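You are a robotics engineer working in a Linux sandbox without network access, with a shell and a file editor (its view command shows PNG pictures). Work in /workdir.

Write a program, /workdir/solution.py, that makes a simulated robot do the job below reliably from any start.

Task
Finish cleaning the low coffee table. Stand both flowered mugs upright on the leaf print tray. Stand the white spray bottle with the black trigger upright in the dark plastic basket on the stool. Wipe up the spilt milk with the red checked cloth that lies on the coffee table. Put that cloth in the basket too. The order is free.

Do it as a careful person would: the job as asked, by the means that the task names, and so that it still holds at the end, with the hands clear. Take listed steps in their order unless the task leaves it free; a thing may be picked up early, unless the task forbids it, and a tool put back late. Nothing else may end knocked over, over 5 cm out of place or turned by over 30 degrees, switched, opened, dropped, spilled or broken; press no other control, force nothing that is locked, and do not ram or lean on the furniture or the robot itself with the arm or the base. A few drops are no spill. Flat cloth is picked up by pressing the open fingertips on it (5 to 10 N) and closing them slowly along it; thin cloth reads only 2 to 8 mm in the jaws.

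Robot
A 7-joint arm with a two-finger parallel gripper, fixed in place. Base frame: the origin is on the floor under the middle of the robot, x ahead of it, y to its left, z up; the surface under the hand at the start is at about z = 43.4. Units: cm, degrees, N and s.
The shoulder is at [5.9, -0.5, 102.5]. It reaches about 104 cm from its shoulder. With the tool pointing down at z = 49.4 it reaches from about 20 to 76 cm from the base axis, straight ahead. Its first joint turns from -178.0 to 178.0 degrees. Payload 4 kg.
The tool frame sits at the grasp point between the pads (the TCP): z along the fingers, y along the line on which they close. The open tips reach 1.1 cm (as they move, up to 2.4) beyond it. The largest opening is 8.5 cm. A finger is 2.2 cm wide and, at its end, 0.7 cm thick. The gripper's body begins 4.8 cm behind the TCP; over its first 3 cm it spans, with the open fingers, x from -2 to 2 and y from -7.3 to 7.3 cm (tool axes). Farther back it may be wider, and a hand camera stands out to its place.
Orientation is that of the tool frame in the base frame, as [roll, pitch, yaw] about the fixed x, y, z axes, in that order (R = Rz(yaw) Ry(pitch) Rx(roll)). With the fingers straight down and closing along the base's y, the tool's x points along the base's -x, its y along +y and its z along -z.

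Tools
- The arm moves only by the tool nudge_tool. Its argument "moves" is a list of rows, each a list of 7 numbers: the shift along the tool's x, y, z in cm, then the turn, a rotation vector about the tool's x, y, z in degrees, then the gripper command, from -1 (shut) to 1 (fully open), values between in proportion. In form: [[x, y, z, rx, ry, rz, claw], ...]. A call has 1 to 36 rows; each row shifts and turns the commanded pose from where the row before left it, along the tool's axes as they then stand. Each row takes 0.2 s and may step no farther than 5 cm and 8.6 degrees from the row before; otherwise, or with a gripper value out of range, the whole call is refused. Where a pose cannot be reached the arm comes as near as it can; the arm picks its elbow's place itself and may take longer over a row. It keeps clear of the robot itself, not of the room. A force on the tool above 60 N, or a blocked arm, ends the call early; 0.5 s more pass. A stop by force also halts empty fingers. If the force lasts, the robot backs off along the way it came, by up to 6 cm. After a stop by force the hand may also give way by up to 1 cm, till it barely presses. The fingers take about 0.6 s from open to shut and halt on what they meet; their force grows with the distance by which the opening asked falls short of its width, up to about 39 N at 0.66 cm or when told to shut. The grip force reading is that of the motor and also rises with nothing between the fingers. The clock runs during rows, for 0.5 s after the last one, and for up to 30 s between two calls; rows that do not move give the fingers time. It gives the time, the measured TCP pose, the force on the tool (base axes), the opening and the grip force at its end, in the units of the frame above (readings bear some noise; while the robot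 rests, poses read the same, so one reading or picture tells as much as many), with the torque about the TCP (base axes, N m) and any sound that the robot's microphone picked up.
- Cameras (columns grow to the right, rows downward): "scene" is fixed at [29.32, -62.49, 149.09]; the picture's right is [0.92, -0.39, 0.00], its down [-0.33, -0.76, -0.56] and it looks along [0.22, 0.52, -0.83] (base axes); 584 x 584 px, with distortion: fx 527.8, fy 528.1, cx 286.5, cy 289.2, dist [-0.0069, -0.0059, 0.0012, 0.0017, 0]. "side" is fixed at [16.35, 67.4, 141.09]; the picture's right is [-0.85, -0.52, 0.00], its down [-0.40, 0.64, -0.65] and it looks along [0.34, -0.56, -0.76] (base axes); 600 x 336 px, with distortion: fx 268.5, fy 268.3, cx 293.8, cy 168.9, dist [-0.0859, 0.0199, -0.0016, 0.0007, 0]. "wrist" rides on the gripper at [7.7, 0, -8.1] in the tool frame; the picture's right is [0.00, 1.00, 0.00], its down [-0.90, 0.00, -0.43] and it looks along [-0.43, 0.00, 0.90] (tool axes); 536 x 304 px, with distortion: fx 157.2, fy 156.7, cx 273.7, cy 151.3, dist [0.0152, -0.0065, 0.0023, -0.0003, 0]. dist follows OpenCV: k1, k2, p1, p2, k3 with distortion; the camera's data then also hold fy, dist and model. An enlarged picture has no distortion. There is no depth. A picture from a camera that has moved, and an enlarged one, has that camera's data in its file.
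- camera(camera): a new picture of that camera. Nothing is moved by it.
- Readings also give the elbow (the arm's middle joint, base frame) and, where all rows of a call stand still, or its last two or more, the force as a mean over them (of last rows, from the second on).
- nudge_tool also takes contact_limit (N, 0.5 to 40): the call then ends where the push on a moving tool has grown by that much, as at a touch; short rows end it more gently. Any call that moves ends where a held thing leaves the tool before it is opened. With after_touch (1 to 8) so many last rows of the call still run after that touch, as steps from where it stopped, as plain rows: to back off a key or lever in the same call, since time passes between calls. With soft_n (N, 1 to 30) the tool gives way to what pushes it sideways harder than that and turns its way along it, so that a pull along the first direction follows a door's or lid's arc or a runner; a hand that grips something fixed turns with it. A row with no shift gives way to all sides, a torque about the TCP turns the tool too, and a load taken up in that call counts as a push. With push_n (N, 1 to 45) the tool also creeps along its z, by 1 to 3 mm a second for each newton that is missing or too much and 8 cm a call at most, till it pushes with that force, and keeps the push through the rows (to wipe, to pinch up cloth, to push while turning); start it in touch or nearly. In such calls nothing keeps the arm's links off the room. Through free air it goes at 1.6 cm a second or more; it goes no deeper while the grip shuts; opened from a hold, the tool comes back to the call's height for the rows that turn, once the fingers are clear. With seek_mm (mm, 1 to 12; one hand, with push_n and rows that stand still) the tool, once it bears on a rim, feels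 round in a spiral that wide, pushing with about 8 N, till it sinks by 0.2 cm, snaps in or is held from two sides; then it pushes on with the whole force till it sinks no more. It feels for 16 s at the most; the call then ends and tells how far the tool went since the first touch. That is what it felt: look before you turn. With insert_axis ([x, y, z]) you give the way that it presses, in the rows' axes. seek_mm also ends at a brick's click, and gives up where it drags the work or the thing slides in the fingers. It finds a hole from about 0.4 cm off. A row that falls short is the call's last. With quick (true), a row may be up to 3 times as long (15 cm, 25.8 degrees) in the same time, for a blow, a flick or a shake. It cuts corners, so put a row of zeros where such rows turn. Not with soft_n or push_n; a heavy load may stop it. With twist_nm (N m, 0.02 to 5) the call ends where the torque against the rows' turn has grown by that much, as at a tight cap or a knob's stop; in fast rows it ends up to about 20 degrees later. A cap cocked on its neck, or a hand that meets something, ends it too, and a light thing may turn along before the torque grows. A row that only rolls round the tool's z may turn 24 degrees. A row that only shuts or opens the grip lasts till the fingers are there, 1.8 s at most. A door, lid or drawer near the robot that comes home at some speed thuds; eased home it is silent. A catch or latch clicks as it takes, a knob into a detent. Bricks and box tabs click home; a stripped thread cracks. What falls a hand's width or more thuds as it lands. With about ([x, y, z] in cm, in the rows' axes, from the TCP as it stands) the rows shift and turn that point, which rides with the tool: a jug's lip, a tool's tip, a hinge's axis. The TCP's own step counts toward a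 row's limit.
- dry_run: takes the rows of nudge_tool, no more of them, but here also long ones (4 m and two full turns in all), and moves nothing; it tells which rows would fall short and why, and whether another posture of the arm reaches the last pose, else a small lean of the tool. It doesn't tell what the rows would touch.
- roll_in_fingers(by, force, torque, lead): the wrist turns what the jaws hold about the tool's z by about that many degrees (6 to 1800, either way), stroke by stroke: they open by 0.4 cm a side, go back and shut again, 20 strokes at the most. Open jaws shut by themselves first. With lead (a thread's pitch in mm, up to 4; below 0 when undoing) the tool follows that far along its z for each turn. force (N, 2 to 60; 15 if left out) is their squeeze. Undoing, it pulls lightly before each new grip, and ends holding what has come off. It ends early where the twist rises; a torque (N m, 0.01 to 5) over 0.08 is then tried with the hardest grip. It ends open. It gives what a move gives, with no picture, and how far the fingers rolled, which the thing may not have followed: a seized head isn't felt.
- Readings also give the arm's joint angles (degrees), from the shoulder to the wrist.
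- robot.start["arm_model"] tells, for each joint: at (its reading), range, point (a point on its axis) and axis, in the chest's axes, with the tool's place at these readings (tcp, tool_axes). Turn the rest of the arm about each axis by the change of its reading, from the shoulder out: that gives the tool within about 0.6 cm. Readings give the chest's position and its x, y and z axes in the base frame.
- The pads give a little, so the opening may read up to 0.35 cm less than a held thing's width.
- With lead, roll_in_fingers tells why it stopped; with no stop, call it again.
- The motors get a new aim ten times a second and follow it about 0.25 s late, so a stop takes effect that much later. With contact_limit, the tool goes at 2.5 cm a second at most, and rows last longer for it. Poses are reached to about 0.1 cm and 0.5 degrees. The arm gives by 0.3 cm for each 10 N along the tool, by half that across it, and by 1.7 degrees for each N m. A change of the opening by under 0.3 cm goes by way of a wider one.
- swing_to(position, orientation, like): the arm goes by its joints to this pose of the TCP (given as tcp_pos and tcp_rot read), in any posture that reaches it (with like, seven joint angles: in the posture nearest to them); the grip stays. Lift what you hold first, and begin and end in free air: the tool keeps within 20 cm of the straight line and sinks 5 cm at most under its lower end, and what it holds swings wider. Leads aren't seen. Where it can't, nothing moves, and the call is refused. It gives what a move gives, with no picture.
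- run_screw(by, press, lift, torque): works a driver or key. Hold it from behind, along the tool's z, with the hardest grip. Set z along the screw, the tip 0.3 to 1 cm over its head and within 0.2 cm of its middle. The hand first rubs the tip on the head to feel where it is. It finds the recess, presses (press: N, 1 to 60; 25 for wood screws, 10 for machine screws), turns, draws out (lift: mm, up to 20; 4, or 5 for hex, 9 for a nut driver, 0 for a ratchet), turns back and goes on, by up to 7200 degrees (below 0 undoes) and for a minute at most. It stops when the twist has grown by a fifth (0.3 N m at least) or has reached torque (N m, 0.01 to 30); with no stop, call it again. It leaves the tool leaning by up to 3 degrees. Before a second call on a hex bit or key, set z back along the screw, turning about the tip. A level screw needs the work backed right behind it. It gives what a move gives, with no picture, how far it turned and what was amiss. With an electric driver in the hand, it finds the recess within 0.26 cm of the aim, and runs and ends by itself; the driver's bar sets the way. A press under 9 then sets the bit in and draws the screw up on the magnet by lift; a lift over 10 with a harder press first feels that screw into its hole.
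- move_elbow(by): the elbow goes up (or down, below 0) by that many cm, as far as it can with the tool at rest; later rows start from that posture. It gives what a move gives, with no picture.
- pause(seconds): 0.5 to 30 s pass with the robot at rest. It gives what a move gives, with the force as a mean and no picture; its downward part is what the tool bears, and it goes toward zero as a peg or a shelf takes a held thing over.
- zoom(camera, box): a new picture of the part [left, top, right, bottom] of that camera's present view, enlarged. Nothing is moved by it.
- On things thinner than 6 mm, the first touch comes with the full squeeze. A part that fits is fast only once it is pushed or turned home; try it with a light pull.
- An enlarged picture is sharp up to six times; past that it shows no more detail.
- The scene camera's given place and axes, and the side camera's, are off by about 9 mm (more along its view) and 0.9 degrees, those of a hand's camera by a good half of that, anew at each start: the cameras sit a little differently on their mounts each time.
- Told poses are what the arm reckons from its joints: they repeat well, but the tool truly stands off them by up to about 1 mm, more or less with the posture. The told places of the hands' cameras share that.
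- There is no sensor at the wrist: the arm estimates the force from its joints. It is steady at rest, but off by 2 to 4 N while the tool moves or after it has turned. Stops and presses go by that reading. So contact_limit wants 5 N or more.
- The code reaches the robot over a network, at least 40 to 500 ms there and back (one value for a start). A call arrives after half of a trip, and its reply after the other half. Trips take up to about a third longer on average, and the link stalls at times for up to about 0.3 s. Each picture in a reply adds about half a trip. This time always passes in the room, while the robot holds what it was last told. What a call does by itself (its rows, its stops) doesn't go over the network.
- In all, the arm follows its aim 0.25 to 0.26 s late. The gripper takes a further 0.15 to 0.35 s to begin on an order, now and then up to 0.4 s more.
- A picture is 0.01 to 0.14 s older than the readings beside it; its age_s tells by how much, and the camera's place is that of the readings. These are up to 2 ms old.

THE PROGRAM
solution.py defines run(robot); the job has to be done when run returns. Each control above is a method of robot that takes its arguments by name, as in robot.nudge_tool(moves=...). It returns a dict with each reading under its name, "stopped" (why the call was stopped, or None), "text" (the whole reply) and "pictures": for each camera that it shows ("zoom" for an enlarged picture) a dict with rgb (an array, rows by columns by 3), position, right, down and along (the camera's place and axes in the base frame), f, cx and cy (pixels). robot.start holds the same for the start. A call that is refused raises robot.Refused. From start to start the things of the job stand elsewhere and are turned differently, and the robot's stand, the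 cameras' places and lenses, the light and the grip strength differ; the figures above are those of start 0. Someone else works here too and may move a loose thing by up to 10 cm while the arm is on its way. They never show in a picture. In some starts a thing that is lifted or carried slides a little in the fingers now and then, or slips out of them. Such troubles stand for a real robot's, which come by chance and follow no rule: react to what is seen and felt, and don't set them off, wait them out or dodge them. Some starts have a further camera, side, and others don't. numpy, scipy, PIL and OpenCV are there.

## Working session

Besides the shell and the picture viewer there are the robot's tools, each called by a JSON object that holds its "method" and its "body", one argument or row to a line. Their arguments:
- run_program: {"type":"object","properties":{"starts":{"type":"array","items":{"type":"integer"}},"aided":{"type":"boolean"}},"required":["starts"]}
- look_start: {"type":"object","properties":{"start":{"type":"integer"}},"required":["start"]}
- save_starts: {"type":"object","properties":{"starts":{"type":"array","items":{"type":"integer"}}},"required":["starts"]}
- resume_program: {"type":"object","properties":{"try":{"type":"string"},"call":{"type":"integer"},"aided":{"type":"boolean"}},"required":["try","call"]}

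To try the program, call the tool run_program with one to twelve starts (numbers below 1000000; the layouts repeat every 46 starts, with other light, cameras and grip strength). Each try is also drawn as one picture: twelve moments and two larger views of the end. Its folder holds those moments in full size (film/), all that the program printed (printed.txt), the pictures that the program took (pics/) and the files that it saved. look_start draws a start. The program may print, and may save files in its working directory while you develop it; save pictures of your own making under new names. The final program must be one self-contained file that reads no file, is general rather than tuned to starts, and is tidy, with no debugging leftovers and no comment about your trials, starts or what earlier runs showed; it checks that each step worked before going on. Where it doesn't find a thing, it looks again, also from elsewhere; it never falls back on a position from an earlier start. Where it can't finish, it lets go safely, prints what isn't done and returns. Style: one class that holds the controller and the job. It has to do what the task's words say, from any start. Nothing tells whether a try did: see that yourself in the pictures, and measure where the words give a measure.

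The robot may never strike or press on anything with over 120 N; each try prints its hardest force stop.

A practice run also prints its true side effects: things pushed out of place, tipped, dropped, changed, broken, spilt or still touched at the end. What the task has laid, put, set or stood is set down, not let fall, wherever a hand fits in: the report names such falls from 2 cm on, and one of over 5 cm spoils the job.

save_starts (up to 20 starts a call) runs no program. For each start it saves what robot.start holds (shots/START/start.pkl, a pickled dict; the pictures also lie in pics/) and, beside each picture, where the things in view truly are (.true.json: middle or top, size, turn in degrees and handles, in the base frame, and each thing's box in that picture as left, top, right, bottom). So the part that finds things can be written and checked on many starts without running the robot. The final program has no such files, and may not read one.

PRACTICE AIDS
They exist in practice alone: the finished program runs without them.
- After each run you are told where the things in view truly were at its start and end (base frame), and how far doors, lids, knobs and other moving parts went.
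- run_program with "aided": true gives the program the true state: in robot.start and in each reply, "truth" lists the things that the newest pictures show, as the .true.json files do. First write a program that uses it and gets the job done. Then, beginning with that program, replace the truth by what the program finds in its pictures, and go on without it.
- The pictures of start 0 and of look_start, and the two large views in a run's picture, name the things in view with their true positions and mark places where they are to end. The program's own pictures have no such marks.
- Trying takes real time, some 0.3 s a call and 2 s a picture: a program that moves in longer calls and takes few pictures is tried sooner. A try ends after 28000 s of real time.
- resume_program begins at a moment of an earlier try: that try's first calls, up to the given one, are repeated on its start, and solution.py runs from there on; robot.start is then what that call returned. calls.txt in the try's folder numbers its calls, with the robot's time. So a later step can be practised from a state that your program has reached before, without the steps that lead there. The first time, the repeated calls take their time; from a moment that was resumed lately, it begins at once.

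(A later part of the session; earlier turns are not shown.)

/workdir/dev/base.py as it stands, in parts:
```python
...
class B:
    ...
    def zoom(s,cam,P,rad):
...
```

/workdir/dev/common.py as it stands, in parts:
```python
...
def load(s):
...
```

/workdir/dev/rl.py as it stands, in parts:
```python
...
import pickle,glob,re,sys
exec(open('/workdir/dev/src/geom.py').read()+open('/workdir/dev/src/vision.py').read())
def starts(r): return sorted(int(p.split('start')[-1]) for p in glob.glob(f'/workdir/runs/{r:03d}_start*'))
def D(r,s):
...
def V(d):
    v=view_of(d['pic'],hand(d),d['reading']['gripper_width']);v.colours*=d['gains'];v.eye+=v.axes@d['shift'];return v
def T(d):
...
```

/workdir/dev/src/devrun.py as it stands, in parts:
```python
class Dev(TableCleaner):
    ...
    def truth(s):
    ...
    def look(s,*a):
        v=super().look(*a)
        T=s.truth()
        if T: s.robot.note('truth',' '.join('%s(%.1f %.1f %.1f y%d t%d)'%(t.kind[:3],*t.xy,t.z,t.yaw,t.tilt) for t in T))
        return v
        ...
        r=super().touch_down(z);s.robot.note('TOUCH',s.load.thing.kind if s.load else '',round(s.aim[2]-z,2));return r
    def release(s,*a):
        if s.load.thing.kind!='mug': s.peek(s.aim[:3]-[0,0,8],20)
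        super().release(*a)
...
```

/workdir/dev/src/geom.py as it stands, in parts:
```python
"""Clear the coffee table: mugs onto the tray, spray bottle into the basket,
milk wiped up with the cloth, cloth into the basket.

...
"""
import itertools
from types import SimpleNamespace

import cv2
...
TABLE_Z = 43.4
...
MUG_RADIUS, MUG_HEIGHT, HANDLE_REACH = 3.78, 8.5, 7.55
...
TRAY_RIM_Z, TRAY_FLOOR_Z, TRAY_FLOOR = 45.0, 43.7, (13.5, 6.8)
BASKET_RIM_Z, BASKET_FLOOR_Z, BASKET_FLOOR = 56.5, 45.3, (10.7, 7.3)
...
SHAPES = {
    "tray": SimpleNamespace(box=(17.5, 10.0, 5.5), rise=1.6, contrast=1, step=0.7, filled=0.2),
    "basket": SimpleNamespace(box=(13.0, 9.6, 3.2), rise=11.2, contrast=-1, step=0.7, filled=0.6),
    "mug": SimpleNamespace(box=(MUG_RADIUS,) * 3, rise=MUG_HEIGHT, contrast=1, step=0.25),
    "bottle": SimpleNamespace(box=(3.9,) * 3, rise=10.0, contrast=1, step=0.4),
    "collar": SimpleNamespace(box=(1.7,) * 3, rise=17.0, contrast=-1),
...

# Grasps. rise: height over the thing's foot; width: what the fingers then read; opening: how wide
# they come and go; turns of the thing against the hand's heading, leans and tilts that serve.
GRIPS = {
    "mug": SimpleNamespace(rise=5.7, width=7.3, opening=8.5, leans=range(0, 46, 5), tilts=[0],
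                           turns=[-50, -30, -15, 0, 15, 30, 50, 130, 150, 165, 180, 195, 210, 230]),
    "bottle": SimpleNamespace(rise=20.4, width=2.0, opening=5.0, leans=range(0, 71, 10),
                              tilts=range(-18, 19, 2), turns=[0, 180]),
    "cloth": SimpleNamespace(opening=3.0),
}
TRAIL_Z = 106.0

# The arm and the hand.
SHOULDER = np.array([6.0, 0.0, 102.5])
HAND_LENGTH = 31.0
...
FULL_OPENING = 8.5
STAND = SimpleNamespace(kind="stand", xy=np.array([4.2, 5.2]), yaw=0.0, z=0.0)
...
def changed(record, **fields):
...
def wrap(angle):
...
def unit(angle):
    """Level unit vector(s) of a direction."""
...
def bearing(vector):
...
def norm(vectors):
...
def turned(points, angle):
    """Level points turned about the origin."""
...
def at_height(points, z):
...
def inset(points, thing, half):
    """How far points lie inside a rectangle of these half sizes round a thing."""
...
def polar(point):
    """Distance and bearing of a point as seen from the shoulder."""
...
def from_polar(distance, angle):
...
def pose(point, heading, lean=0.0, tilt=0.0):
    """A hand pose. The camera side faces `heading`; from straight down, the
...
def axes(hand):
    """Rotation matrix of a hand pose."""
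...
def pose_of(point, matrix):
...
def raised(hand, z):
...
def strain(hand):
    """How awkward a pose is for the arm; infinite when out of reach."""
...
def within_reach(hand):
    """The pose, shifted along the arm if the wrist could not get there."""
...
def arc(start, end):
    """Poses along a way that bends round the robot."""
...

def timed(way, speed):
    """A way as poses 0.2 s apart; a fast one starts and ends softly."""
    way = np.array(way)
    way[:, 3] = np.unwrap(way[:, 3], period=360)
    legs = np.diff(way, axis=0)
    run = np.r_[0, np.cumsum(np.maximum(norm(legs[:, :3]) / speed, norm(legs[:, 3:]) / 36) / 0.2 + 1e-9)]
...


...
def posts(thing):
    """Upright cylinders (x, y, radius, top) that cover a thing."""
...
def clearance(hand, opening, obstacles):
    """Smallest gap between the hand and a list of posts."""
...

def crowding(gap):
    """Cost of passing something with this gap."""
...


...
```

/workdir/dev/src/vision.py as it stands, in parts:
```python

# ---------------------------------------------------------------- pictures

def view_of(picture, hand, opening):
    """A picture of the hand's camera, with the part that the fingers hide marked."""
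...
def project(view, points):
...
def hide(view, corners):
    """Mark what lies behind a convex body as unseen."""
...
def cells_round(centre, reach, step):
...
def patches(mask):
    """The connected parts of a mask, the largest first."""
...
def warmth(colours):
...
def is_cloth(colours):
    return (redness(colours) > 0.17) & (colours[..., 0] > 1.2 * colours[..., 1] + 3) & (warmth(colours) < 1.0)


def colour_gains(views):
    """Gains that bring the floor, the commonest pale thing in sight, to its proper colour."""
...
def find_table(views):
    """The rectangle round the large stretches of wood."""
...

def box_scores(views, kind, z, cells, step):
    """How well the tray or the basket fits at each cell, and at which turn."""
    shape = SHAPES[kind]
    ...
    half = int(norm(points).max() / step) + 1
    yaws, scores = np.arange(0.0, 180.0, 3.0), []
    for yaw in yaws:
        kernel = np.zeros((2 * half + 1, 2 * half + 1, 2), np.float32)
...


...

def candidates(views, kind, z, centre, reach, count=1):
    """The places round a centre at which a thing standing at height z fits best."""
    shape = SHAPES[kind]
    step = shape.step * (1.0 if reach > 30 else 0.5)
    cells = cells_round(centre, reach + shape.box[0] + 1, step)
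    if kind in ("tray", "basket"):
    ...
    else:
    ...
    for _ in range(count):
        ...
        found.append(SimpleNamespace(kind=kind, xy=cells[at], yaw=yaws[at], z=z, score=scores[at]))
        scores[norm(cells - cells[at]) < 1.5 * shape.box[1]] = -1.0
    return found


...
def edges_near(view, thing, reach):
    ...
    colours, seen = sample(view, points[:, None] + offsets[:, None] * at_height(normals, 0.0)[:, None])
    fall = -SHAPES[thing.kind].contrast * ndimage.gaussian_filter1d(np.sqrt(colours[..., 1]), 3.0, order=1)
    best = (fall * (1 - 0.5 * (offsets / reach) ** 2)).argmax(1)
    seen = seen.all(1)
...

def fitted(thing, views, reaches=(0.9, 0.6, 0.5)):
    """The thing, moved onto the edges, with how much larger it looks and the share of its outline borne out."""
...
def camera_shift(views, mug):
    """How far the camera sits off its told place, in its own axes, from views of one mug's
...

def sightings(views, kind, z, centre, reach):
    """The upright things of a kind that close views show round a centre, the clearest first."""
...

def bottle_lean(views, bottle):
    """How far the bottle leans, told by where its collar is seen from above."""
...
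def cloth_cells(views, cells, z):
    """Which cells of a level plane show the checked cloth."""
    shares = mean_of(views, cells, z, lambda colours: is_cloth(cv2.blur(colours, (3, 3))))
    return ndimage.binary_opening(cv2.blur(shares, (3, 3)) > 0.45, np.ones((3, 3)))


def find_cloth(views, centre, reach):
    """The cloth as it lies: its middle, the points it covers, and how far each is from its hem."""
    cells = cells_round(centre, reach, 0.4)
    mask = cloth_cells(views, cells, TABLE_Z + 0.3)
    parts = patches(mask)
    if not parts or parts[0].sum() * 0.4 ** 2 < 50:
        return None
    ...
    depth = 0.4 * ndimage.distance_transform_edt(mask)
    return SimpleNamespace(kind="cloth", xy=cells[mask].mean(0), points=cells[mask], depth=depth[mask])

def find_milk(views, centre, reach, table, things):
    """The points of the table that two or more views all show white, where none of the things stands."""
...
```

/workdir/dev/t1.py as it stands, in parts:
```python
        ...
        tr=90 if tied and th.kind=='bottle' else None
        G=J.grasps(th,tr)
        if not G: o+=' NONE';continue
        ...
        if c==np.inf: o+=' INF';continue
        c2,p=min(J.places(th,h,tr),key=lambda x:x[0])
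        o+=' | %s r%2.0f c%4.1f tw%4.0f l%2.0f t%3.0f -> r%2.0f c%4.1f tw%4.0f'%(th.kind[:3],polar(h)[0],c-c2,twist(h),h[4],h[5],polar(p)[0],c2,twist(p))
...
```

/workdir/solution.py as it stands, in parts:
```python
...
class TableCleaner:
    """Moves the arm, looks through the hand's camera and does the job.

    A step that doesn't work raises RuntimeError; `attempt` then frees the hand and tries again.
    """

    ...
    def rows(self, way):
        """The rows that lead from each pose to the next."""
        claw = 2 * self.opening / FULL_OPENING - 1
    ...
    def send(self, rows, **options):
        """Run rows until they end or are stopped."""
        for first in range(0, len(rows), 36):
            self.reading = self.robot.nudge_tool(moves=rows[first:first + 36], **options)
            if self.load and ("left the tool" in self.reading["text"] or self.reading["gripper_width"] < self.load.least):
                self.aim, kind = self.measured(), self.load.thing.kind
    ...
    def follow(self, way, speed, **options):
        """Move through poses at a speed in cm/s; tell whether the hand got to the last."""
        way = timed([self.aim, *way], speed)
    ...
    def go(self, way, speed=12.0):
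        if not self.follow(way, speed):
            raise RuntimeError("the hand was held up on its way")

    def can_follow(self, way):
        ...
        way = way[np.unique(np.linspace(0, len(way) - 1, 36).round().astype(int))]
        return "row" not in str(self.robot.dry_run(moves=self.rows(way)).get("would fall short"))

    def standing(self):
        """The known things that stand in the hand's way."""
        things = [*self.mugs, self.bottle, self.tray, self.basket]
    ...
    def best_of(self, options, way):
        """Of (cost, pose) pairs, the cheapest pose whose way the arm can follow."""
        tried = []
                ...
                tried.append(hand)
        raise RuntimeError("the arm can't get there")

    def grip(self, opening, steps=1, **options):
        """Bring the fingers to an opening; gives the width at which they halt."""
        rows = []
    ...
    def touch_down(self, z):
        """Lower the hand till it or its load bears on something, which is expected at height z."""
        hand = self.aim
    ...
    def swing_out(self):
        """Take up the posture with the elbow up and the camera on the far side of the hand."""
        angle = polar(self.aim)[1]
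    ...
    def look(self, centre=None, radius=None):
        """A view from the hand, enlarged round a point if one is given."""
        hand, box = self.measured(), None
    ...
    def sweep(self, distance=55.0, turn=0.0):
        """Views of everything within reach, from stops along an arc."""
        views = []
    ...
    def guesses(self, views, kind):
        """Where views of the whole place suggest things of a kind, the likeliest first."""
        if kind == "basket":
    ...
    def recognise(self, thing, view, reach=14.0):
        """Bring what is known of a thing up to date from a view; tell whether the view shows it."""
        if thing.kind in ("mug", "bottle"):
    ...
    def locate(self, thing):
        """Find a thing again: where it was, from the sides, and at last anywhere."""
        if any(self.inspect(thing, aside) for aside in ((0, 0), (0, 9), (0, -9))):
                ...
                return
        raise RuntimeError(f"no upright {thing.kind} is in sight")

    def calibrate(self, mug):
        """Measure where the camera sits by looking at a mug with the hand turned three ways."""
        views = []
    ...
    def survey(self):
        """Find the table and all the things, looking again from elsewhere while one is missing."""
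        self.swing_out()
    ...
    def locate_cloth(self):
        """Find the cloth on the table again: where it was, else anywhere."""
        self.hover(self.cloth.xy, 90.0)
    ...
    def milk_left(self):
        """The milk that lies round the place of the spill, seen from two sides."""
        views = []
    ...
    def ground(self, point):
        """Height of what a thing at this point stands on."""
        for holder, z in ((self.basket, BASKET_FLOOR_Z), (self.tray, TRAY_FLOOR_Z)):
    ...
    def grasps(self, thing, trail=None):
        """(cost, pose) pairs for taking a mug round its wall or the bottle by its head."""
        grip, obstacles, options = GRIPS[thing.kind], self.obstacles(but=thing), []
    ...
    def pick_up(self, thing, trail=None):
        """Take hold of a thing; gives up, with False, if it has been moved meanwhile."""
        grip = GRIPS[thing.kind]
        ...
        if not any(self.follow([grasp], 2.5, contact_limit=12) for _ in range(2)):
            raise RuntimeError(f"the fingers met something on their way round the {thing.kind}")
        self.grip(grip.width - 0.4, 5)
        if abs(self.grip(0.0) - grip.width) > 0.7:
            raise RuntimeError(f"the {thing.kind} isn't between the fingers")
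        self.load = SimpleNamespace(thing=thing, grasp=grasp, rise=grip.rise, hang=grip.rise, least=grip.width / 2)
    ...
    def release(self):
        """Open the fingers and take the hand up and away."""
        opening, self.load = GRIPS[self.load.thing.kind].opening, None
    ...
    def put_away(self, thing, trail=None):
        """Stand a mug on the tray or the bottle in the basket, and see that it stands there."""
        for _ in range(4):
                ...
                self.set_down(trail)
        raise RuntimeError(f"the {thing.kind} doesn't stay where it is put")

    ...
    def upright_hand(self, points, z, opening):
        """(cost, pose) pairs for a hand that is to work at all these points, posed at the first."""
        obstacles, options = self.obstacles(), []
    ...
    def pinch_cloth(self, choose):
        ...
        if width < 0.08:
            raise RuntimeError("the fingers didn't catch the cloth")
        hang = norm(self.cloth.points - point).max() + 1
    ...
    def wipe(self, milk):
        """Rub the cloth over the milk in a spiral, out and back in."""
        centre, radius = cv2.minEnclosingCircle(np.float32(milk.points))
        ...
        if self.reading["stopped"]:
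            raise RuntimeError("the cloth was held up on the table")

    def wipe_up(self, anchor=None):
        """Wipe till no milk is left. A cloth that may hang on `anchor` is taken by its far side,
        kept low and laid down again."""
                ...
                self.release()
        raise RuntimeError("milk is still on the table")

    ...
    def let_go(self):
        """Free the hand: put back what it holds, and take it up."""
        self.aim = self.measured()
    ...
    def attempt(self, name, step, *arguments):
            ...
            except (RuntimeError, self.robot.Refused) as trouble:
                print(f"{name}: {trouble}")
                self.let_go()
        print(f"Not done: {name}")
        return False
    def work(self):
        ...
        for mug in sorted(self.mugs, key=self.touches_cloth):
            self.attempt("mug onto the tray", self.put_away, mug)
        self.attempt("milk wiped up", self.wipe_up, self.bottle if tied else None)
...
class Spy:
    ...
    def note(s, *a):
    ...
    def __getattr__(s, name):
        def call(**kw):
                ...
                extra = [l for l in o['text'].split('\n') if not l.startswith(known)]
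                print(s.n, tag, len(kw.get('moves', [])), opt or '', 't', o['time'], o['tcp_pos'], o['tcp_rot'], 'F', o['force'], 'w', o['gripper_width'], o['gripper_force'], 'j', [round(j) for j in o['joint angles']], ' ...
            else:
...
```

```bash
cd /workdir
python3 - <<'E'
p='dev/src/geom.py';s=open(p).read()
a=s.index('# Grasps. rise');b=s.index('# The arm and the hand.')
s=s[:a]+'''# Grasps. rise: height over the thing's foot; width: what the fingers then read; opening: how wide
# they come and go; bulk: radius of the view that the thing hides; and the turns of the thing
# against the hand's heading, the leans and the tilts that serve.
GRIPS = {
    "mug": SimpleNamespace(rise=5.7, width=7.3, opening=8.5, bulk=4.2, turns=(-50, -30, -15, 0, 15, 30, 50),
                           leans=range(0, 46, 5), tilts=(0,)),
    "bottle": SimpleNamespace(rise=20.4, width=2.1, opening=6.0, bulk=4.8, turns=(-40, -28, -15, 0, 15, 28, 40),
                              leans=range(0, 51, 10), tilts=range(-15, 16, 3)),
    "cloth": SimpleNamespace(rise=2.5, width=0.1, opening=3.0, bulk=6.0),
}
TRAIL_Z = 114.0

'''+s[b:]
s=s.replace('''def timed(way, speed):''','''def timed(way, speed):''')
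s=s.replace('''def crowding(gap):''','''def over_stand(hand):
    """Cost of a pose that is close over the robot's own stand."""
    return 3.0 * max(0.0, 9.0 + inset(hand, STAND, SHAPES["stand"].box))


def held_turn(thing, grasp):
    """Direction of a thing against the hand that holds it; the pads turn the bottle's head square."""
    turn = wrap(thing.yaw - grasp[3])
    return 180.0 * round(turn / 180) if thing.kind == "bottle" else turn


def crowding(gap):''')
open(p,'w').write(s)

p='dev/src/vision.py';s=open(p).read()
s=s.replace('''def box_scores(views, kind, z, cells, step):
    """How well the tray or the basket fits at each cell, and at which turn."""''','''def box_scores(views, kind, z, cells, step, yaws):
    """How well the tray or the basket fits at each cell, and at which of these turns."""''')
s=s.replace("    yaws, scores = np.arange(0.0, 180.0, 3.0), []\n","    scores = []\n")
s=s.replace('''def candidates(views, kind, z, centre, reach, count=1):''','''def candidates(views, kind, z, centre, reach, count=1, yaws=np.arange(0.0, 180.0, 3.0)):''')
s=s.replace("box_scores(views, kind, z, cells, step)\n","box_scores(views, kind, z, cells, step, yaws)\n")
s=s.replace('''    step = shape.step * (1.0 if reach > 30 else 0.5)
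''','''    step, apart = (shape.step, 1.5 * shape.box[1]) if reach > 30 else (shape.step / 2, 0.6 * shape.box[1])
''')
s=s.replace("scores[norm(cells - cells[at]) < 1.5 * shape.box[1]] = -1.0","scores[norm(cells - cells[at]) < apart] = -1.0")
s=s.replace('''    fall = -SHAPES[thing.kind].contrast * ndimage.gaussian_filter1d(np.sqrt(colours[..., 1]), 3.0, order=1)
''','''    shade = np.sqrt(colours[..., 1])
    if thing.kind == "basket":
        shade = np.minimum.accumulate(shade[:, ::-1], axis=1)[:, ::-1]  # leaves out the shine on the rim
    fall = -SHAPES[thing.kind].contrast * ndimage.gaussian_filter1d(shade, 3.0, order=1)
''')
a=s.index('def sightings');b=s.index('def bottle_lean')
s=s[:a]+'''def sightings(views, known, reach):
    """The upright things like a known one that close views show near its place, the clearest first."""
    kind, found = known.kind, []
    least_score, least_support = (0.45, 0.66) if kind == "mug" else (0.1, 0.45)
    yaws = known.yaw + np.arange(-48.0, 49.0, 3.0)
    for thing in candidates(views, kind, known.z, known.xy, reach, 12 if kind == "bottle" else 4, yaws):
        if thing.score < least_score:
            break
        thing = fitted(thing, views, (2.0, 1.2, 0.7, 0.5) if kind == "bottle" else (0.9, 0.6, 0.5))
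        if thing.support > least_support and abs(thing.growth) < (0.25 if kind in ("mug", "bottle") else 0.6):
            if kind in ("mug", "bottle"):
                thing.yaw = (handle_direction if kind == "mug" else nozzle_direction)(views, thing)
            found.append(thing)
    return sorted(found, key=lambda thing: -thing.support - (kind != "bottle") * 2 * thing.score)


def has_moved(thing, before):
    turn = abs(wrap(2 * (thing.yaw - before.yaw))) / 2 if thing.kind in ("tray", "basket") else 0.0
    return norm(thing.xy - before.xy) > (1.4 if thing.kind == "basket" else 0.7) or turn > 6


'''+s[b:]
s=s.replace("(colours[..., 0] > 1.2 * colours[..., 1] + 3) & (warmth(colours) < 1.0)","(colours[..., 0] > 1.2 * colours[..., 1] + 5) & (warmth(colours) < 1.0)")
s=s.replace("is_cloth(cv2.blur(colours, (3, 3))))\n    return ndimage.binary_opening(cv2.blur(shares, (3, 3)) > 0.45","is_cloth(cv2.GaussianBlur(colours, (0, 0), 1.2)))\n    return ndimage.binary_opening(cv2.blur(shares, (5, 5)) > 0.45")
s=s.replace('''def find_cloth(views, centre, reach):''','''def find_cloth(views, centre, reach, z=TABLE_Z + 0.3, least_area=35.0):''')
s=s.replace("mask = cloth_cells(views, cells, TABLE_Z + 0.3)\n    parts = patches(mask)","parts = patches(cloth_cells(views, cells, z))").replace("0.4 ** 2 < 50","0.4 ** 2 < least_area")
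open(p,'w').write(s)
E
cat > dev/src/job.py <<'E'


# ---------------------------------------------------------------- the robot at work

class TableCleaner:
    """Moves the arm, looks through the hand's camera and does the job.

    A step that doesn't work raises RuntimeError; `attempt` then frees the hand and tries again.
    """

    def __init__(self, robot):
        self.robot = robot
        self.reading = robot.start
        self.aim = self.measured()
        self.opening = FULL_OPENING
        self.load = None
        self.gains, self.camera_shift = np.ones(3, np.float32), np.zeros(3)
        view = self.look()
        self.camera = changed(view, eye=(view.eye - self.aim[:3]) @ axes(self.aim), axes=axes(self.aim).T @ view.axes)
        self.table = self.tray = self.basket = self.bottle = self.cloth = self.spill = None
        self.mugs = []
        self.tie = None  # the side of the bottle, counted from its nozzle, on which the cloth is caught
        self.wiped = False

    # -- moving

    def measured(self):
        matrix = Rotation.from_euler("xyz", self.reading["tcp_rot"], degrees=True).as_matrix()
        return pose_of(self.reading["tcp_pos"], matrix)

    def rows(self, way):
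        """The rows that lead from each pose to the next."""
        claw = 2 * self.opening / FULL_OPENING - 1
        return [np.r_[(end[:3] - start[:3]) @ axes(start),
                      Rotation.from_matrix(axes(start).T @ axes(end)).as_rotvec(degrees=True), claw].round(5).tolist()
                for start, end in zip(way, way[1:])]

    def send(self, rows, **options):
        """Run rows until they end or are stopped."""
        for first in range(0, len(rows), 36):
            self.reading = self.robot.nudge_tool(moves=rows[first:first + 36], **options)
            if self.load and ("left the tool" in self.reading["text"]
                              or self.reading["gripper_width"] < GRIPS[self.load.thing.kind].width / 2):
                self.aim, thing = self.measured(), self.load.thing
                self.unload()
                raise RuntimeError(f"the {thing.kind} slipped out of the fingers")
            if self.reading["stopped"]:
                break

    def follow(self, way, speed, **options):
        """Move through poses at a speed in cm/s; tell whether the hand got to the last."""
        way = timed([self.aim, *way], speed)
        self.send(self.rows(way), **options)
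        miss = self.measured() - way[-1]
        miss[3:] = wrap(miss[3:])
        arrived = not self.reading["stopped"] and norm(miss[:3]) < 1.5 and norm(miss[3:]) < 4
        self.aim = way[-1] + miss * (0.25 if arrived and "push_n" not in options else 1.0)
        return arrived

    def go(self, way, speed=12.0):
        if not self.follow(way, speed):
            raise RuntimeError("the hand was held up on its way")

    def feel_way(self, goal):
        """Move slowly to a pose, stopping at a touch; tell whether the way was free."""
        return any(self.follow([goal], 2.5, contact_limit=12) for _ in range(2))

    def touch_down(self, z):
        """Lower the hand till it or its load bears on something, which is expected at height z."""
        goal = raised(self.aim, z - 1.5)
        if self.aim[2] > z + 3.6 and not self.feel_way(raised(goal, z + 3.5)):
            raise RuntimeError("something is in the way under the hand")
        for limit in (7, 9, 9, 9, 11):
            before = self.aim[2]
            if self.follow([goal], 1.3, contact_limit=limit):
                break
            if self.aim[2] < z + 0.4 or (limit > 7 and before - self.aim[2] < 0.3):
                return
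        raise RuntimeError("nothing is felt under the hand")

    def can_follow(self, way):
        way = timed([self.aim, *way], 25.0)
        way = way[np.unique(np.linspace(0, len(way) - 1, 36).round().astype(int))]
        return "fall short" not in self.robot.dry_run(moves=self.rows(way))["text"]

    def standing(self):
        """The known things that stand in the hand's way."""
        things = [*self.mugs, self.bottle, self.tray, self.basket]
        return [thing for thing in things if thing and not (self.load and thing is self.load.thing)]

    def obstacles(self, but=None):
        return np.array([post for thing in [STAND, *self.standing()] if thing is not but for post in posts(thing)])

    def clear_height(self, track):
        """The height at which the hand and its load pass over all that stands near a track."""
        tops = [top for thing in self.standing() for x, y, radius, top in posts(thing)
                if norm(np.asarray(track)[:, :2] - (x, y)).min() < radius + 16]
        return max([TRAY_RIM_Z, *tops]) + 4.0 + (self.load.hang if self.load else 2.0)

    def way_to(self, goal):
        z = self.clear_height(arc(self.aim, goal))
        return [*arc(*(within_reach(raised(end, max(z, end[2]))) for end in (self.aim, goal))), goal]

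    def travel(self, goal):
        *over, goal = self.way_to(goal)
        speed = 15.0 if self.load else 24.0
        if over[-1][2] < goal[2] + 1:
            self.go([*over, goal], speed)
        else:
            self.go(over, speed)
            self.go([goal])

    def best_of(self, options, way):
        """Of (cost, pose) pairs, the cheapest pose whose way the arm can follow."""
        joints = self.reading["joint angles"]
        if not self.load and (abs(joints[2]) > 60 or abs(joints[4]) > 90):
            self.swing_out()
        tried = []
        for cost, hand in sorted(options, key=lambda option: option[0]):
            if cost == np.inf or len(tried) == 25:
                break
            if all(norm(wrap(hand - other)) > 9 for other in tried):
                if self.can_follow(way(hand)):
                    return hand
                tried.append(hand)
        raise RuntimeError("the arm can't get there")

    def swing_out(self):
        """Take up the posture with the elbow up and the camera on the far side of the hand."""
        if self.aim[2] < 79:
            self.follow([within_reach(raised(self.aim, 80))], 15.0)
        angle = polar(self.aim)[1]
        hand = pose([*from_polar(55, angle), 92], angle, 15)
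        self.reading = self.robot.swing_to(
            position=hand[:3].tolist(), like=[angle, 29, 0, 94, 0, 42, 0],
            orientation=Rotation.from_matrix(axes(hand)).as_euler("xyz", degrees=True).tolist())
        self.aim = self.measured() if self.reading["stopped"] else hand

    def grip(self, opening, steps=1, **options):
        """Bring the fingers to an opening; gives the width at which they halt."""
        rows = []
        for self.opening in [*np.linspace(self.opening, opening, steps + 1)[1:], opening, opening]:
            rows += self.rows([self.aim, self.aim])
        self.send(rows, **options)
        return self.reading["gripper_width"]

    def unload(self):
        """Note that the load is now where the hand is."""
        thing = self.load.thing
        thing.xy, thing.z = self.aim[:2].copy(), self.ground(self.aim)
        thing.yaw = self.aim[3] + held_turn(thing, self.load.grasp)
        self.load = None

    def release(self):
        """Open the fingers and take the hand up and away."""
        opening = GRIPS[self.load.thing.kind].opening
        self.unload()
        self.opening = max(self.reading["gripper_width"] - 0.7, 0.0)
        self.grip(opening, 4)
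        self.go([within_reach(raised(self.aim, self.aim[2] + 8))], 8.0)

    # -- looking

    def look(self, centre=None, radius=None):
        """A view from the hand, enlarged round a point if one is given."""
        hand, box = self.measured(), None
        if centre is not None:
            ring = at_height(centre[:2] + radius * unit(np.arange(0, 360, 30)), centre[2])
            pixels = project(self.camera, (ring - hand[:3]) @ axes(hand)).clip(0, self.camera.free.shape[::-1])
            if 40 < np.ptp(pixels, axis=0).min() < 240:
                box = [*map(int, pixels.min(0)), *map(int, pixels.max(0))]
        reply = self.robot.zoom(camera="wrist", box=box) if box else self.robot.camera(camera="wrist")
        view = view_of(reply["pictures"]["zoom" if box else "wrist"], hand, self.reading["gripper_width"])
        view.colours *= self.gains
        view.eye += view.axes @ self.camera_shift
        if self.load:
            kind, foot = self.load.thing.kind, hand[2] - self.load.hang
            ring = hand[:2] + GRIPS[kind].bulk * unit(np.arange(0, 360, 20))
            top = hand[2] + {"mug": 3.0, "bottle": -8.0, "cloth": -3.0}[kind]
            hide(view, np.vstack([at_height(ring, foot), at_height(ring, top)]))
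        return view

    def look_at(self, thing, margin):
        shape = SHAPES[thing.kind]
        return self.look(at_height(thing.xy, thing.z + shape.rise), shape.box[0] + margin)

    def hover(self, point, z):
        """Bring the camera to height z over a point, or short of it to look past a load."""
        distance, angle = polar(point)
        options = []
        for heading in angle + np.arange(-100, 101, 20):
            for lean in [self.load.grasp[4]] if self.load else range(0, 41, 8):
                short = 34 * np.tan(np.radians(0.75 * lean + 4)) if self.load else 0.0
                for out in (0, 3, 6, 10, 15, -3, -6, -10, -15, -22, -30):
                    hand = pose([*(from_polar(distance + out, angle) - short * unit(heading)), z], heading, lean)
                    hand[:3] -= axes(hand) @ self.camera.eye
                    cost = abs(out) + 0.15 * abs(lean - 12) + 0.05 * abs(heading - angle)
                    options.append((cost + strain(hand) + over_stand(hand), hand))
        self.go_over(options)

    def go_over(self, options):
        """Go to the best of (cost, pose) pairs, or as much higher as the things round it call for."""
        self.go(self.way_to(self.best_of(options, lambda hand: self.way_to(hand)[:-1]))[:-1],
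                15.0 if self.load else 24.0)

    def sweep(self, distance=55.0, turn=0.0):
        """Views of everything within reach, from stops along an arc."""
        self.swing_out()
        views = []
        for angle in np.linspace(-81, 81, 7) * (1 if self.aim[1] < 0 else -1):
            self.travel(pose([*from_polar(distance, angle), 92], angle + turn, 15))
            views.append(self.look())
        return views

    def guesses(self, views, kind):
        """Where views of the whole place suggest things of a kind, the likeliest first."""
        if kind == "basket":
            found = candidates(views, kind, BASKET_FLOOR_Z, np.array([30.0, 0.0]), 90, 6)
            return [thing for thing in found if polar(thing.xy)[0] > 30 and thing.score > 0.25]
        found = candidates(views, kind, TABLE_Z, self.table.xy, 65, 6)
        return [thing for thing in found if inset(thing.xy, self.table, self.table.half) > 0 and thing.score > 0.25]

    def recognise(self, thing, view):
        """Bring what is known of a thing up to date from a view; tell whether the view shows it."""
        found = sightings([view], thing, 14.0)
        if thing.kind == "mug":
            others = [other for other in self.mugs if other is not thing]
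            found = [mug for mug in found if all(norm(mug.xy - other.xy) > 4 for other in others)]
            found.sort(key=lambda mug: norm(mug.xy - thing.xy))
        if found and (not self.load or has_moved(found[0], thing)):
            vars(thing).update(vars(found[0]))
        return bool(found)

    def inspect(self, thing, aside=(0.0, 0.0)):
        """Look at a thing from above; tell whether it is there."""
        for _ in range(3):
            over = thing.xy + aside
            if thing.kind in GRIPS:
                thing.z = self.ground(thing.xy)
            self.hover(over, 82.0 if thing.kind == "mug" else 90.0)
            if not self.recognise(thing, self.look_at(thing, 10)):
                return False
            if norm(thing.xy - over) < 4:
                break
            aside = (0.0, 0.0)
        return True

    def locate(self, thing):
        """Find a thing again: where it was, from the sides, and at last anywhere."""
        if any(self.inspect(thing, aside) for aside in ((0, 0), (0, 9), (0, -9))):
            return
        known = thing.xy
        for guess in [] if self.load else self.guesses(self.sweep(), thing.kind)[:3]:
            thing.xy, thing.yaw = guess.xy, guess.yaw
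            if self.inspect(thing):
                return
        thing.xy = known
        raise RuntimeError(f"no upright {thing.kind} is in sight")

    def glance(self, thing):
        """The thing as it shows from where the hand is; None unless it is seen to be in its known place."""
        seen = fitted(thing, [self.look_at(thing, 4)])
        return seen if seen.support > 0.4 and not has_moved(seen, thing) else None

    def calibrate(self, mug):
        """Measure where the camera sits by looking at a mug with the hand turned three ways."""
        views = []
        for turn in (-80, 0, 80):
            distance, angle = polar(mug.xy)
            hand = pose([*from_polar(np.clip(distance, 42, 68), angle), 82], angle + turn, 10)
            hand[:3] -= axes(hand) @ self.camera.eye
            self.follow(self.way_to(hand), 24.0)
            views.append(self.look_at(mug, 6))
        shift = camera_shift(views, mug)
        if shift is not None:
            self.camera_shift += shift
        return shift is not None

    def survey(self):
        """Find the table and all the things, looking again from elsewhere while one is missing."""
        for distance, turn in ((55, 0), (62, 45), (46, -45)):
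            views = self.sweep(distance, turn)
            gains = colour_gains(views)
            self.gains, views = self.gains * gains, [changed(view, colours=view.colours * gains) for view in views]
            self.table = self.table or find_table(views)
            if not self.table:
                continue
            mugs = self.guesses(views, "mug")
            if not self.camera_shift.any():
                any(self.calibrate(mug) for mug in 2 * sorted(mugs[:2], key=lambda mug: abs(polar(mug.xy)[0] - 55)))
            for mug in mugs:
                if len(self.mugs) < 2 and self.inspect(mug):
                    self.mugs.append(mug)
            for kind in ("tray", "bottle", "basket"):
                if not getattr(self, kind):
                    setattr(self, kind, next(filter(self.inspect, self.guesses(views, kind)[:3]), None))
            self.cloth = self.cloth or find_cloth(views, self.table.xy, 65)
            self.spill = self.spill or find_spill(views, self.table, self.standing())
            if len(self.standing()) == 5 and self.cloth and self.spill:
                self.locate_cloth()
                if self.touches_cloth(self.bottle):
                    self.tie = bearing(self.cloth.xy - self.bottle.xy) - self.bottle.yaw
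                return
        raise RuntimeError("not all the things of the job are in sight")

    def locate_cloth(self):
        """Find the cloth on the table again: where it was, else anywhere."""
        self.hover(self.cloth.xy, 90.0)
        found = find_cloth([self.look(at_height(self.cloth.xy, TABLE_Z), 27)], self.cloth.xy, 30)
        found = found or find_cloth(self.sweep(), self.table.xy, 80)
        if not found or inset(found.xy, self.table, self.table.half) < 0:
            raise RuntimeError("the cloth isn't on the table")
        vars(self.cloth).update(vars(found))

    def milk_left(self):
        """The milk that lies round the place of the spill, seen from two sides."""
        views = []
        centre, angle = self.spill.xy, polar(self.spill.xy)[1]
        for side in (-1, 1):
            options = []
            for turn, lean in itertools.product(range(20, 121, 10), (20, 28, 36)):
                hand = pose([*(centre - 19 * unit(angle + side * turn)), 76], angle + side * turn, lean)
                options.append((strain(hand) + over_stand(hand) + 0.02 * abs(turn - 40) + 0.05 * abs(lean - 28), hand))
            self.go_over(options)
            views.append(self.look(at_height(centre, TABLE_Z), 15))
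        return find_milk(views, centre, 15, self.table, self.standing())

    # -- judging

    def ground(self, point):
        """Height of what a thing at this point stands on."""
        for holder, z in ((self.basket, BASKET_FLOOR_Z), (self.tray, TRAY_FLOOR_Z)):
            if holder and inset(point, holder, SHAPES[holder.kind].box) > 0:
                return z
        return TABLE_Z

    def home(self, thing):
        return self.tray if thing.kind == "mug" else self.basket

    def is_home(self, thing):
        return inset(thing.xy, self.home(thing), TRAY_FLOOR if thing.kind == "mug" else BASKET_FLOOR) > 3.4

    def touches_cloth(self, thing):
        parts = posts(thing)[:1] if thing.kind == "bottle" else posts(thing)
        return any(norm(self.cloth.points - (x, y)).min() < radius + 0.8 for x, y, radius, _ in parts)

    def cloth_is_stowed(self):
        """Look whether the cloth lies in the basket, with none of it over the rim."""
        self.locate(self.basket)
        cloth = find_cloth([self.look_at(self.basket, 6)], self.basket.xy, 20, BASKET_RIM_Z, 10.0)
        return bool(cloth) and inset(cloth.points, self.basket, SHAPES["basket"].box).min() > 0.3

    # -- mugs and bottle

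    def trail_of(self, thing):
        return self.tie if thing is self.bottle else None

    def carrying_height(self, thing):
        """Height of the hand from which it lowers a thing into its place."""
        if self.trail_of(thing) is not None:
            return TRAIL_Z
        return (TRAY_FLOOR_Z + MUG_HEIGHT if thing.kind == "mug" else BASKET_RIM_Z) + GRIPS[thing.kind].rise + 4

    def places(self, thing, grasp):
        """(cost, pose) pairs for setting a thing down at home, with its handle or nozzle out of the way."""
        home, mug, trail = self.home(thing), thing.kind == "mug", self.trail_of(thing)
        obstacles, options = self.obstacles(but=thing), []
        for side in (home.yaw, home.yaw + 180):
            point = at_height(home.xy + (6.3 if mug else 5.0) * unit(side), self.ground(home.xy) + GRIPS[thing.kind].rise)
            if mug and any(norm(other.xy - point[:2]) < 9 for other in self.mugs if other is not thing):
                continue
            for heading in polar(point)[1] + np.arange(-120, 121, 10):
                hand = pose(point, heading, grasp[4])
                cost = strain(hand) + strain(raised(hand, self.carrying_height(thing)))
                if cost < np.inf:
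                    facing = heading + held_turn(thing, grasp) - side
                    cost += 6 * max(0.0, -unit(facing)[0]) if trail is None else 20 * (1 + unit(facing + trail)[0])
                    options.append((cost + crowding(clearance(hand, GRIPS[thing.kind].opening, obstacles)), hand))
        return options

    def grasps(self, thing):
        """(cost, pose) pairs for taking a mug round its wall or the bottle by its head."""
        grip, obstacles, options = GRIPS[thing.kind], self.obstacles(but=thing), []
        for lean, side in itertools.product(grip.leans, (0, 180)):
            found = []
            for turn, tilt in itertools.product(grip.turns, grip.tilts):
                hand = pose(at_height(thing.xy, thing.z + grip.rise), thing.yaw + side - turn, lean, tilt)
                cost = strain(hand) + 0.08 * lean + 0.5 * abs(tilt) + 4 * unit(turn)[1] ** 2
                if cost < np.inf:
                    gap = min(clearance(raised(hand, hand[2] + up), grip.opening, obstacles) for up in (0, 4, 8))
                    found.append((cost + crowding(gap), hand))
            for cost, hand in sorted(found, key=lambda option: option[0])[:3]:
                options.append((cost + min([np.inf, *(place[0] for place in self.places(thing, hand))]), hand))
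        return options

    def pick_up(self, thing):
        """Take hold of a thing; gives up, with False, if it has been moved meanwhile."""
        grip = GRIPS[thing.kind]
        self.opening = grip.opening
        grasp = self.best_of(self.grasps(thing), lambda hand: [*self.way_to(raised(hand, hand[2] + 7)), hand])
        self.travel(raised(grasp, grasp[2] + 7))
        seen = self.glance(thing)
        if not seen:
            return False
        if thing.kind == "mug":
            grasp[:2] = (seen.xy + thing.xy) / 2
        if not self.feel_way(grasp):
            raise RuntimeError(f"the fingers met something on their way round the {thing.kind}")
        self.grip(grip.width - 0.4, 6)
        if not -0.7 < self.grip(0.0) - grip.width < 1.2:
            raise RuntimeError(f"the {thing.kind} isn't between the fingers")
        self.load = SimpleNamespace(thing=thing, grasp=grasp, hang=grip.rise)
        return True

    def carry_home(self, places, z):
        """Take the load to height z over the best of the places that `places` gives, and give that
        place. If the tray or basket has been moved meanwhile, follow it."""
        home, confirmed = self.home(self.load.thing), False
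        for _ in range(4):
            place = self.best_of(places(), lambda hand: [*self.way_to(within_reach(raised(hand, z))), hand])
            self.travel(within_reach(raised(place, z)))
            if confirmed or self.glance(home):
                return place
            before = changed(home)
            self.locate(home)
            confirmed = not has_moved(home, before)
        raise RuntimeError(f"the {home.kind} doesn't keep still")

    def set_down(self):
        """Carry a mug or the bottle home and stand it there."""
        thing, grasp = self.load.thing, self.load.grasp
        z = self.carrying_height(thing)
        self.go([raised(grasp, grasp[2] + 3), within_reach(raised(grasp, z))], 8.0)
        if self.trail_of(thing) is not None:
            self.load.hang = z - BASKET_RIM_Z - 4
        place = self.carry_home(lambda: self.places(thing, grasp), z)
        if self.trail_of(thing) is not None:
            inward = np.r_[unit(bearing(self.basket.xy - place[:2])), 0, 0, 0, 0]
            self.go([within_reach(raised(place + across * inward, place[2] + up))
                     for across, up in ((3, z - place[2]), (3, 30), (7, 18), (7, 12), (0, 7))], 8.0)
        self.touch_down(place[2])
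        self.release()

    def put_away(self, thing):
        """Stand a mug on the tray or the bottle in the basket, and see that it stands there."""
        for _ in range(4):
            self.opening = FULL_OPENING
            self.locate(self.home(thing))
            for other in self.mugs:
                if other is not thing and norm(other.xy - thing.xy) < 25:
                    self.inspect(other)
            self.locate(thing)
            if self.is_home(thing):
                return
            if self.pick_up(thing):
                self.set_down()
        raise RuntimeError(f"the {thing.kind} doesn't stay where it is put")

    # -- cloth and milk

    def upright_hand(self, points, z, opening):
        """(cost, pose) pairs for a hand that is to work at all these points, posed at the first."""
        obstacles, options = self.obstacles(), []
        for turn, lean in itertools.product(range(-120, 121, 10), range(0, 45, 5)):
            hands = [pose([*point, z], polar(points[0])[1] + turn, lean) for point in points]
            cost = max(map(strain, hands)) + 0.15 * lean
            if cost < np.inf:
                options.append((cost + crowding(min(clearance(hand, opening, obstacles) for hand in hands)), hands[0]))
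        return options

    def pinch_cloth(self):
        """Pinch up the cloth at its middle or, if the bottle may hang on it, at the side towards the milk."""
        for _ in range(3):
            self.opening = FULL_OPENING
            self.locate_cloth()
            inner = self.cloth.points[self.cloth.depth > min(4.5, 0.7 * self.cloth.depth.max())]
            point = inner[norm(inner - (self.cloth if self.tie is None else self.spill).xy).argmin()]
            self.opening = 7.0
            grasp = self.best_of(self.upright_hand([point], TABLE_Z + 1.5, self.opening),
                                 lambda hand: [*self.way_to(raised(hand, 58)), hand])
            self.travel(raised(grasp, 58))
            if cloth_cells([self.look()], cells_round(point, 3.0, 0.3), TABLE_Z + 0.3).mean() > 0.5:
                break
        self.go([raised(grasp, grasp[2] + 3.5)], 10.0)
        self.touch_down(grasp[2])
        width = self.grip(0.0, 14, push_n=8)
        self.aim = self.measured()
        if width < GRIPS["cloth"].width:
            raise RuntimeError("the fingers didn't catch the cloth")
        hang = max(norm(self.cloth.points - point).max(), 18.0)
        self.load = SimpleNamespace(thing=self.cloth, grasp=self.aim, hang=hang)

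    def wipe(self, milk):
        """Rub the cloth over the milk in a spiral, out and back in."""
        centre, radius = cv2.minEnclosingCircle(np.float32(milk.points))
        radius = np.clip(radius, 3.0, 9.0)
        angles = np.arange(0, 360 * (radius / 1.7 + 2.5), 15.0)
        spread = np.minimum(1.7 * angles, 3.4 * (angles[-1] - angles)).clip(0, 360 * radius) / 360
        track = turned(centre + spread[:, None] * unit(angles) - self.table.xy, -self.table.yaw)
        track = self.table.xy + turned(track.clip(3.5 - self.table.half, self.table.half - 3.5), self.table.yaw)
        options = self.upright_hand(track[::7], TABLE_Z + GRIPS["cloth"].rise, 0.5)
        if self.tie is None:
            hand = self.best_of(options, self.way_to)
            self.travel(raised(hand, hand[2] + self.load.hang))
        else:
            hand = self.best_of(options, lambda hand: arc(self.aim, hand))
            self.go(arc(raised(self.aim, 51), raised(hand, 51)), 6.0)
        self.go([raised(hand, hand[2] + 3.5)], 10.0)
        self.touch_down(hand[2] + 0.4)
        self.follow([np.r_[point, self.aim[2], hand[3:]] for point in track], 7.0, push_n=6)
        if self.reading["stopped"]:
            raise RuntimeError("the cloth was held up on the table")
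        self.wiped = True

    def lay_aside(self):
        """Lay the cloth down beside the wiped place, and see whether it has drawn the bottle along."""
        pull = bearing(self.spill.xy - self.bottle.xy)
        spots = [self.spill.xy + 14 * unit(pull + turn) for turn in (-100, 100)]
        spot = max(spots, key=lambda point: inset(point, self.table, self.table.half))
        end = within_reach(np.r_[spot, 50.0, self.aim[3:]])
        self.go([raised(self.aim, 50), end], 6.0)
        self.release()
        stood, self.opening = self.bottle.xy, FULL_OPENING
        self.bottle.xy = stood + 8 * unit(pull)
        self.locate(self.bottle)
        caught = norm(self.bottle.xy - self.spill.xy) < 27
        self.tie = bearing(spot - self.bottle.xy) - self.bottle.yaw if caught else None

    def wipe_up(self):
        """Wipe till no milk is left."""
        for _ in range(4):
            milk = self.milk_left()
            if milk.area < 0.6:
                if self.wiped:
                    return
                self.spill = find_spill(self.sweep(), self.table, self.standing()) or self.spill
                continue
            if not self.load:
                self.pinch_cloth()
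            self.wipe(milk)
            if self.tie is not None:
                self.lay_aside()
        raise RuntimeError("milk is still on the table" if self.wiped else "the milk isn't in sight")

    def cloth_places(self):
        """(cost, pose) pairs for laying the cloth in the half of the basket that the bottle leaves free."""
        along = unit(self.basket.yaw)
        point = self.basket.xy - 4.8 * np.sign((self.bottle.xy - self.basket.xy) @ along) * along
        return [(cost + 5 * abs(unit(hand[3]) @ along), hand)
                for cost, hand in self.upright_hand([point], BASKET_FLOOR_Z + 7, GRIPS["cloth"].opening)]

    def stow_cloth(self):
        """Lay the cloth in the basket, and see that all of it is inside."""
        for _ in range(3):
            if not self.load:
                self.opening = FULL_OPENING
                if self.cloth_is_stowed():
                    return
                if self.tie is not None and not self.is_home(self.bottle):
                    break
                self.tie = None
                self.pinch_cloth()
            place = self.carry_home(self.cloth_places, BASKET_RIM_Z + self.load.hang + 4)
            self.go([raised(place, self.aim[2] - 5), raised(place, place[2] + 5)], 8.0)
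            self.feel_way(place)
            self.release()
        raise RuntimeError("the cloth doesn't lie in the basket")

    # -- the job

    def let_go(self):
        """Free the hand: put back what it holds, and take it up."""
        self.aim = self.measured()
        if self.load:
            grasp = self.load.grasp
            with suppress(RuntimeError, self.robot.Refused):
                if self.load.thing is not self.cloth or self.tie is None:
                    self.follow(self.way_to(raised(grasp, grasp[2] + 3.5)), 12.0)
                    self.touch_down(grasp[2])
        with suppress(RuntimeError, self.robot.Refused):
            if self.load:
                self.release()
            self.grip(min(max(self.opening, self.reading["gripper_width"] + 3), FULL_OPENING), 3)
            self.follow([within_reach(raised(self.aim, max(self.aim[2], 74)))], 10.0)

    def attempt(self, name, step, *arguments):
        """Do a step, several times over if need be; tell whether it is done."""
        for _ in range(5):
            try:
                step(*arguments)
                return True
            except (RuntimeError, self.robot.Refused) as trouble:
                print(f"{name}: {trouble}")
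                self.let_go()
        return False

    def steps(self):
        """The parts of the job in order. A bottle that has caught the cloth waits till the milk is gone."""
        bottle = [("bottle into the basket", self.put_away, self.bottle)]
        mugs = [("mug onto the tray", self.put_away, mug) for mug in sorted(self.mugs, key=self.touches_cloth)]
        milk = [("milk wiped up", self.wipe_up)]
        cloth = [("cloth into the basket", self.stow_cloth)]
        return (bottle + mugs + milk if self.tie is None else mugs + milk + bottle) + cloth

    def work(self):
        if not self.attempt("looking round", self.survey):
            print("Not done: the whole job")
            return
        steps = self.steps()
        results = [self.attempt(*step) for step in steps]
        for done, (name, step, *things) in zip(results, steps):
            if not done or (things and not self.attempt(name, step, *things)):
                print(f"Not done: {name}")


def run(robot):
    TableCleaner(robot).work()
E
python3 - <<'E'
p='/workdir/dev/src/geom.py';s=open(p).read()
s=s.replace("import itertools\n","import itertools\nfrom contextlib import suppress\n");open(p,'w').write(s)
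p='/workdir/dev/src/vision.py';s=open(p).read()
s=s.replace('SimpleNamespace(kind="cloth", xy=cells[mask].mean(0), points','SimpleNamespace(kind="cloth", xy=cells[mask].mean(0), yaw=0.0, points')
s+='''

def find_spill(views, table, things):
    """The place on the whole table with the most milk round it."""
    milk = find_milk(views, table.xy, 65, table, things)
    if milk.area < 5:
        return None
    return changed(milk, xy=max(milk.points, key=lambda point: (norm(milk.points - point) < 4).sum()))
'''
open(p,'w').write(s)
p='/workdir/dev/src/devrun.py';s=open(p).read()
s=s.replace("    def release(s,*a):","""    def glance(s,t):
        r=super().glance(t);v=s.lastview;f=fitted(t,[v])
        T=[x for x in s.truth() if x.kind==t.kind];e=''
        if T: e='ERR %.2f'%min(norm(x.xy-f.xy) for x in T)
        s.robot.note('GLANCE',t.kind,bool(r),'sup %.2f shift %.2f turn %.1f g %.2f'%(f.support,norm(f.xy-t.xy),f.yaw-t.yaw,f.growth),e)
        s.robot.D[-1].update(gains=s.gains,shift=s.camera_shift.copy(),thing=changed(t),prior=t.xy)
        return r
    def cloth_is_stowed(s):
        r=super().cloth_is_stowed();s.robot.note('STOWED',r);return r
    def steps(s):
        s.robot.note('TIE',s.tie,'mugs touch',[s.touches_cloth(m) for m in s.mugs]);return super().steps()
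    def let_go(s):
        s.robot.note('TROUBLE',_sys.exc_info()[1]);super().let_go()
    def release(s,*a):""").replace("        v=super().look(*a)\n","        v=s.lastview=super().look(*a)\n")
open(p,'w').write(s)
E
sh dev/build.sh dev; python3 -m pyflakes solution.py 2>/dev/null | head; cd dev; sed -i 's/tr=90 if tied and th.kind==.bottle. else None/J.tie=bearing(T["cloth"].u-.6*T["cloth"].v)-J.bottle.yaw if tied else None/; s/grasps(th,tr)/grasps(th)/; s/places(th,h,tr)/places(th,h)/' t1.py; python3 t1.py 2>&1 | sed 's/ *\([0-9-]\)/\1/g; s/|/ |/g' | grep -o '^ *[0-9]*\|bot[^|]*\|INF\|NONE\|mug r[0-9]* c[0-9][0-9][^|]*' | tr '\n' ' ' | fold -w 200
```

```text
1295 ../../solution.py
0 bot r71 c1.9 tw-74 l0 t0-> r66 c0.0 tw0   1 bot r28 c0.6 tw45 l0 t0-> r62 c0.0 tw0   2 bot r71 c2.0 tw69 l0 t0-> r69 c0.0 tw0   3 bot r68 c1.3 tw-71 l0 t0-> r66 c0.0 tw0   4 bot r30 c5.1 tw102 l10 t
0-> r69 c0.0 tw0   5 bot r48 c2.6 tw58 l20 t0-> r61 c2.5 tw601.6 6 bot r66 c1.4 tw-75 l0 t0-> r61 c0.0 tw0   7 bot r68 c1.4 tw-73 l0 t0-> r67 c0.0 tw0   8 bot r78 c3.7 tw37 l20 t0-> r75 c0.0 tw0   9 b
ot r76 c3.5 tw-54 l20 t0-> r65 c0.0 tw0   10 bot r71 c1.9 tw73 l0 t0-> r69 c0.0 tw0   11 bot r34 c1.2 tw67 l0 t0-> r59 c0.0 tw0   12 bot r80 c5.0 tw46 l30 t0-> r72 c0.0 tw0   13 bot r56 c2.2 tw75 l10 
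t0-> r63 c1.2 tw-301.3 14 bot r70 c1.7 tw-71 l0 t0-> r57 c0.0 tw0   15 bot r34 c1.3 tw72 l0 t0-> r69 c0.0 tw0   16 bot r71 c2.0 tw-74 l0 t0-> r65 c0.0 tw0   17 bot r29 c1.5 tw73 l0 t0-> r60 c0.0 tw0  
 18 bot r76 c3.7 tw47 l20 t0-> r72 c0.0 tw0   19 bot r35 c1.0 tw59 l0 t0-> r64 c0.0 tw0   20 bot r71 c2.0 tw-76 l0 t0-> r63 c0.0 tw0   21 bot r68 c2.2 tw-74 l10 t0-> r71 c0.0 tw0   22 bot r64 c4.0 tw8
0 l30 t0-> r72 c0.1 tw00.8 23 bot r57 c2.8 tw69 l20 t0-> r66 c0.6 tw301.1 24 bot r79 c4.6 tw46 l30 t0-> r70 c0.0 tw0   25 bot r76 c3.6 tw-44 l20 t0-> r75 c0.0 tw0   26 bot r47 c0.8 tw49 l0 t0-> r42 c0
.7 tw-401.3 27 bot r76 c3.7 tw47 l20 t0-> r74 c0.0 tw0   28 bot r67 c1.1 tw-66 l0 t0-> r65 c0.0 tw0   29 bot r34 c1.3 tw71 l0 t0-> r70 c0.6 tw-10   30 bot r66 c2.0 tw-69 l10 t0-> r72 c0.0 tw0   31 bot
 r56 c3.9 tw48 l40 t0-> r69 c3.6 tw601.2 32 bot r59 c2.1 tw70 l10 t0-> r62 c0.7 tw-301.0 33 bot r71 c2.1 tw71 l10 t0-> r71 c0.0 tw0   34 bot r30 c2.1 tw66 l10 t0-> r73 c0.0 tw0   35 bot r71 c2.0 tw-75
 l0 t0-> r66 c0.0 tw0   
```

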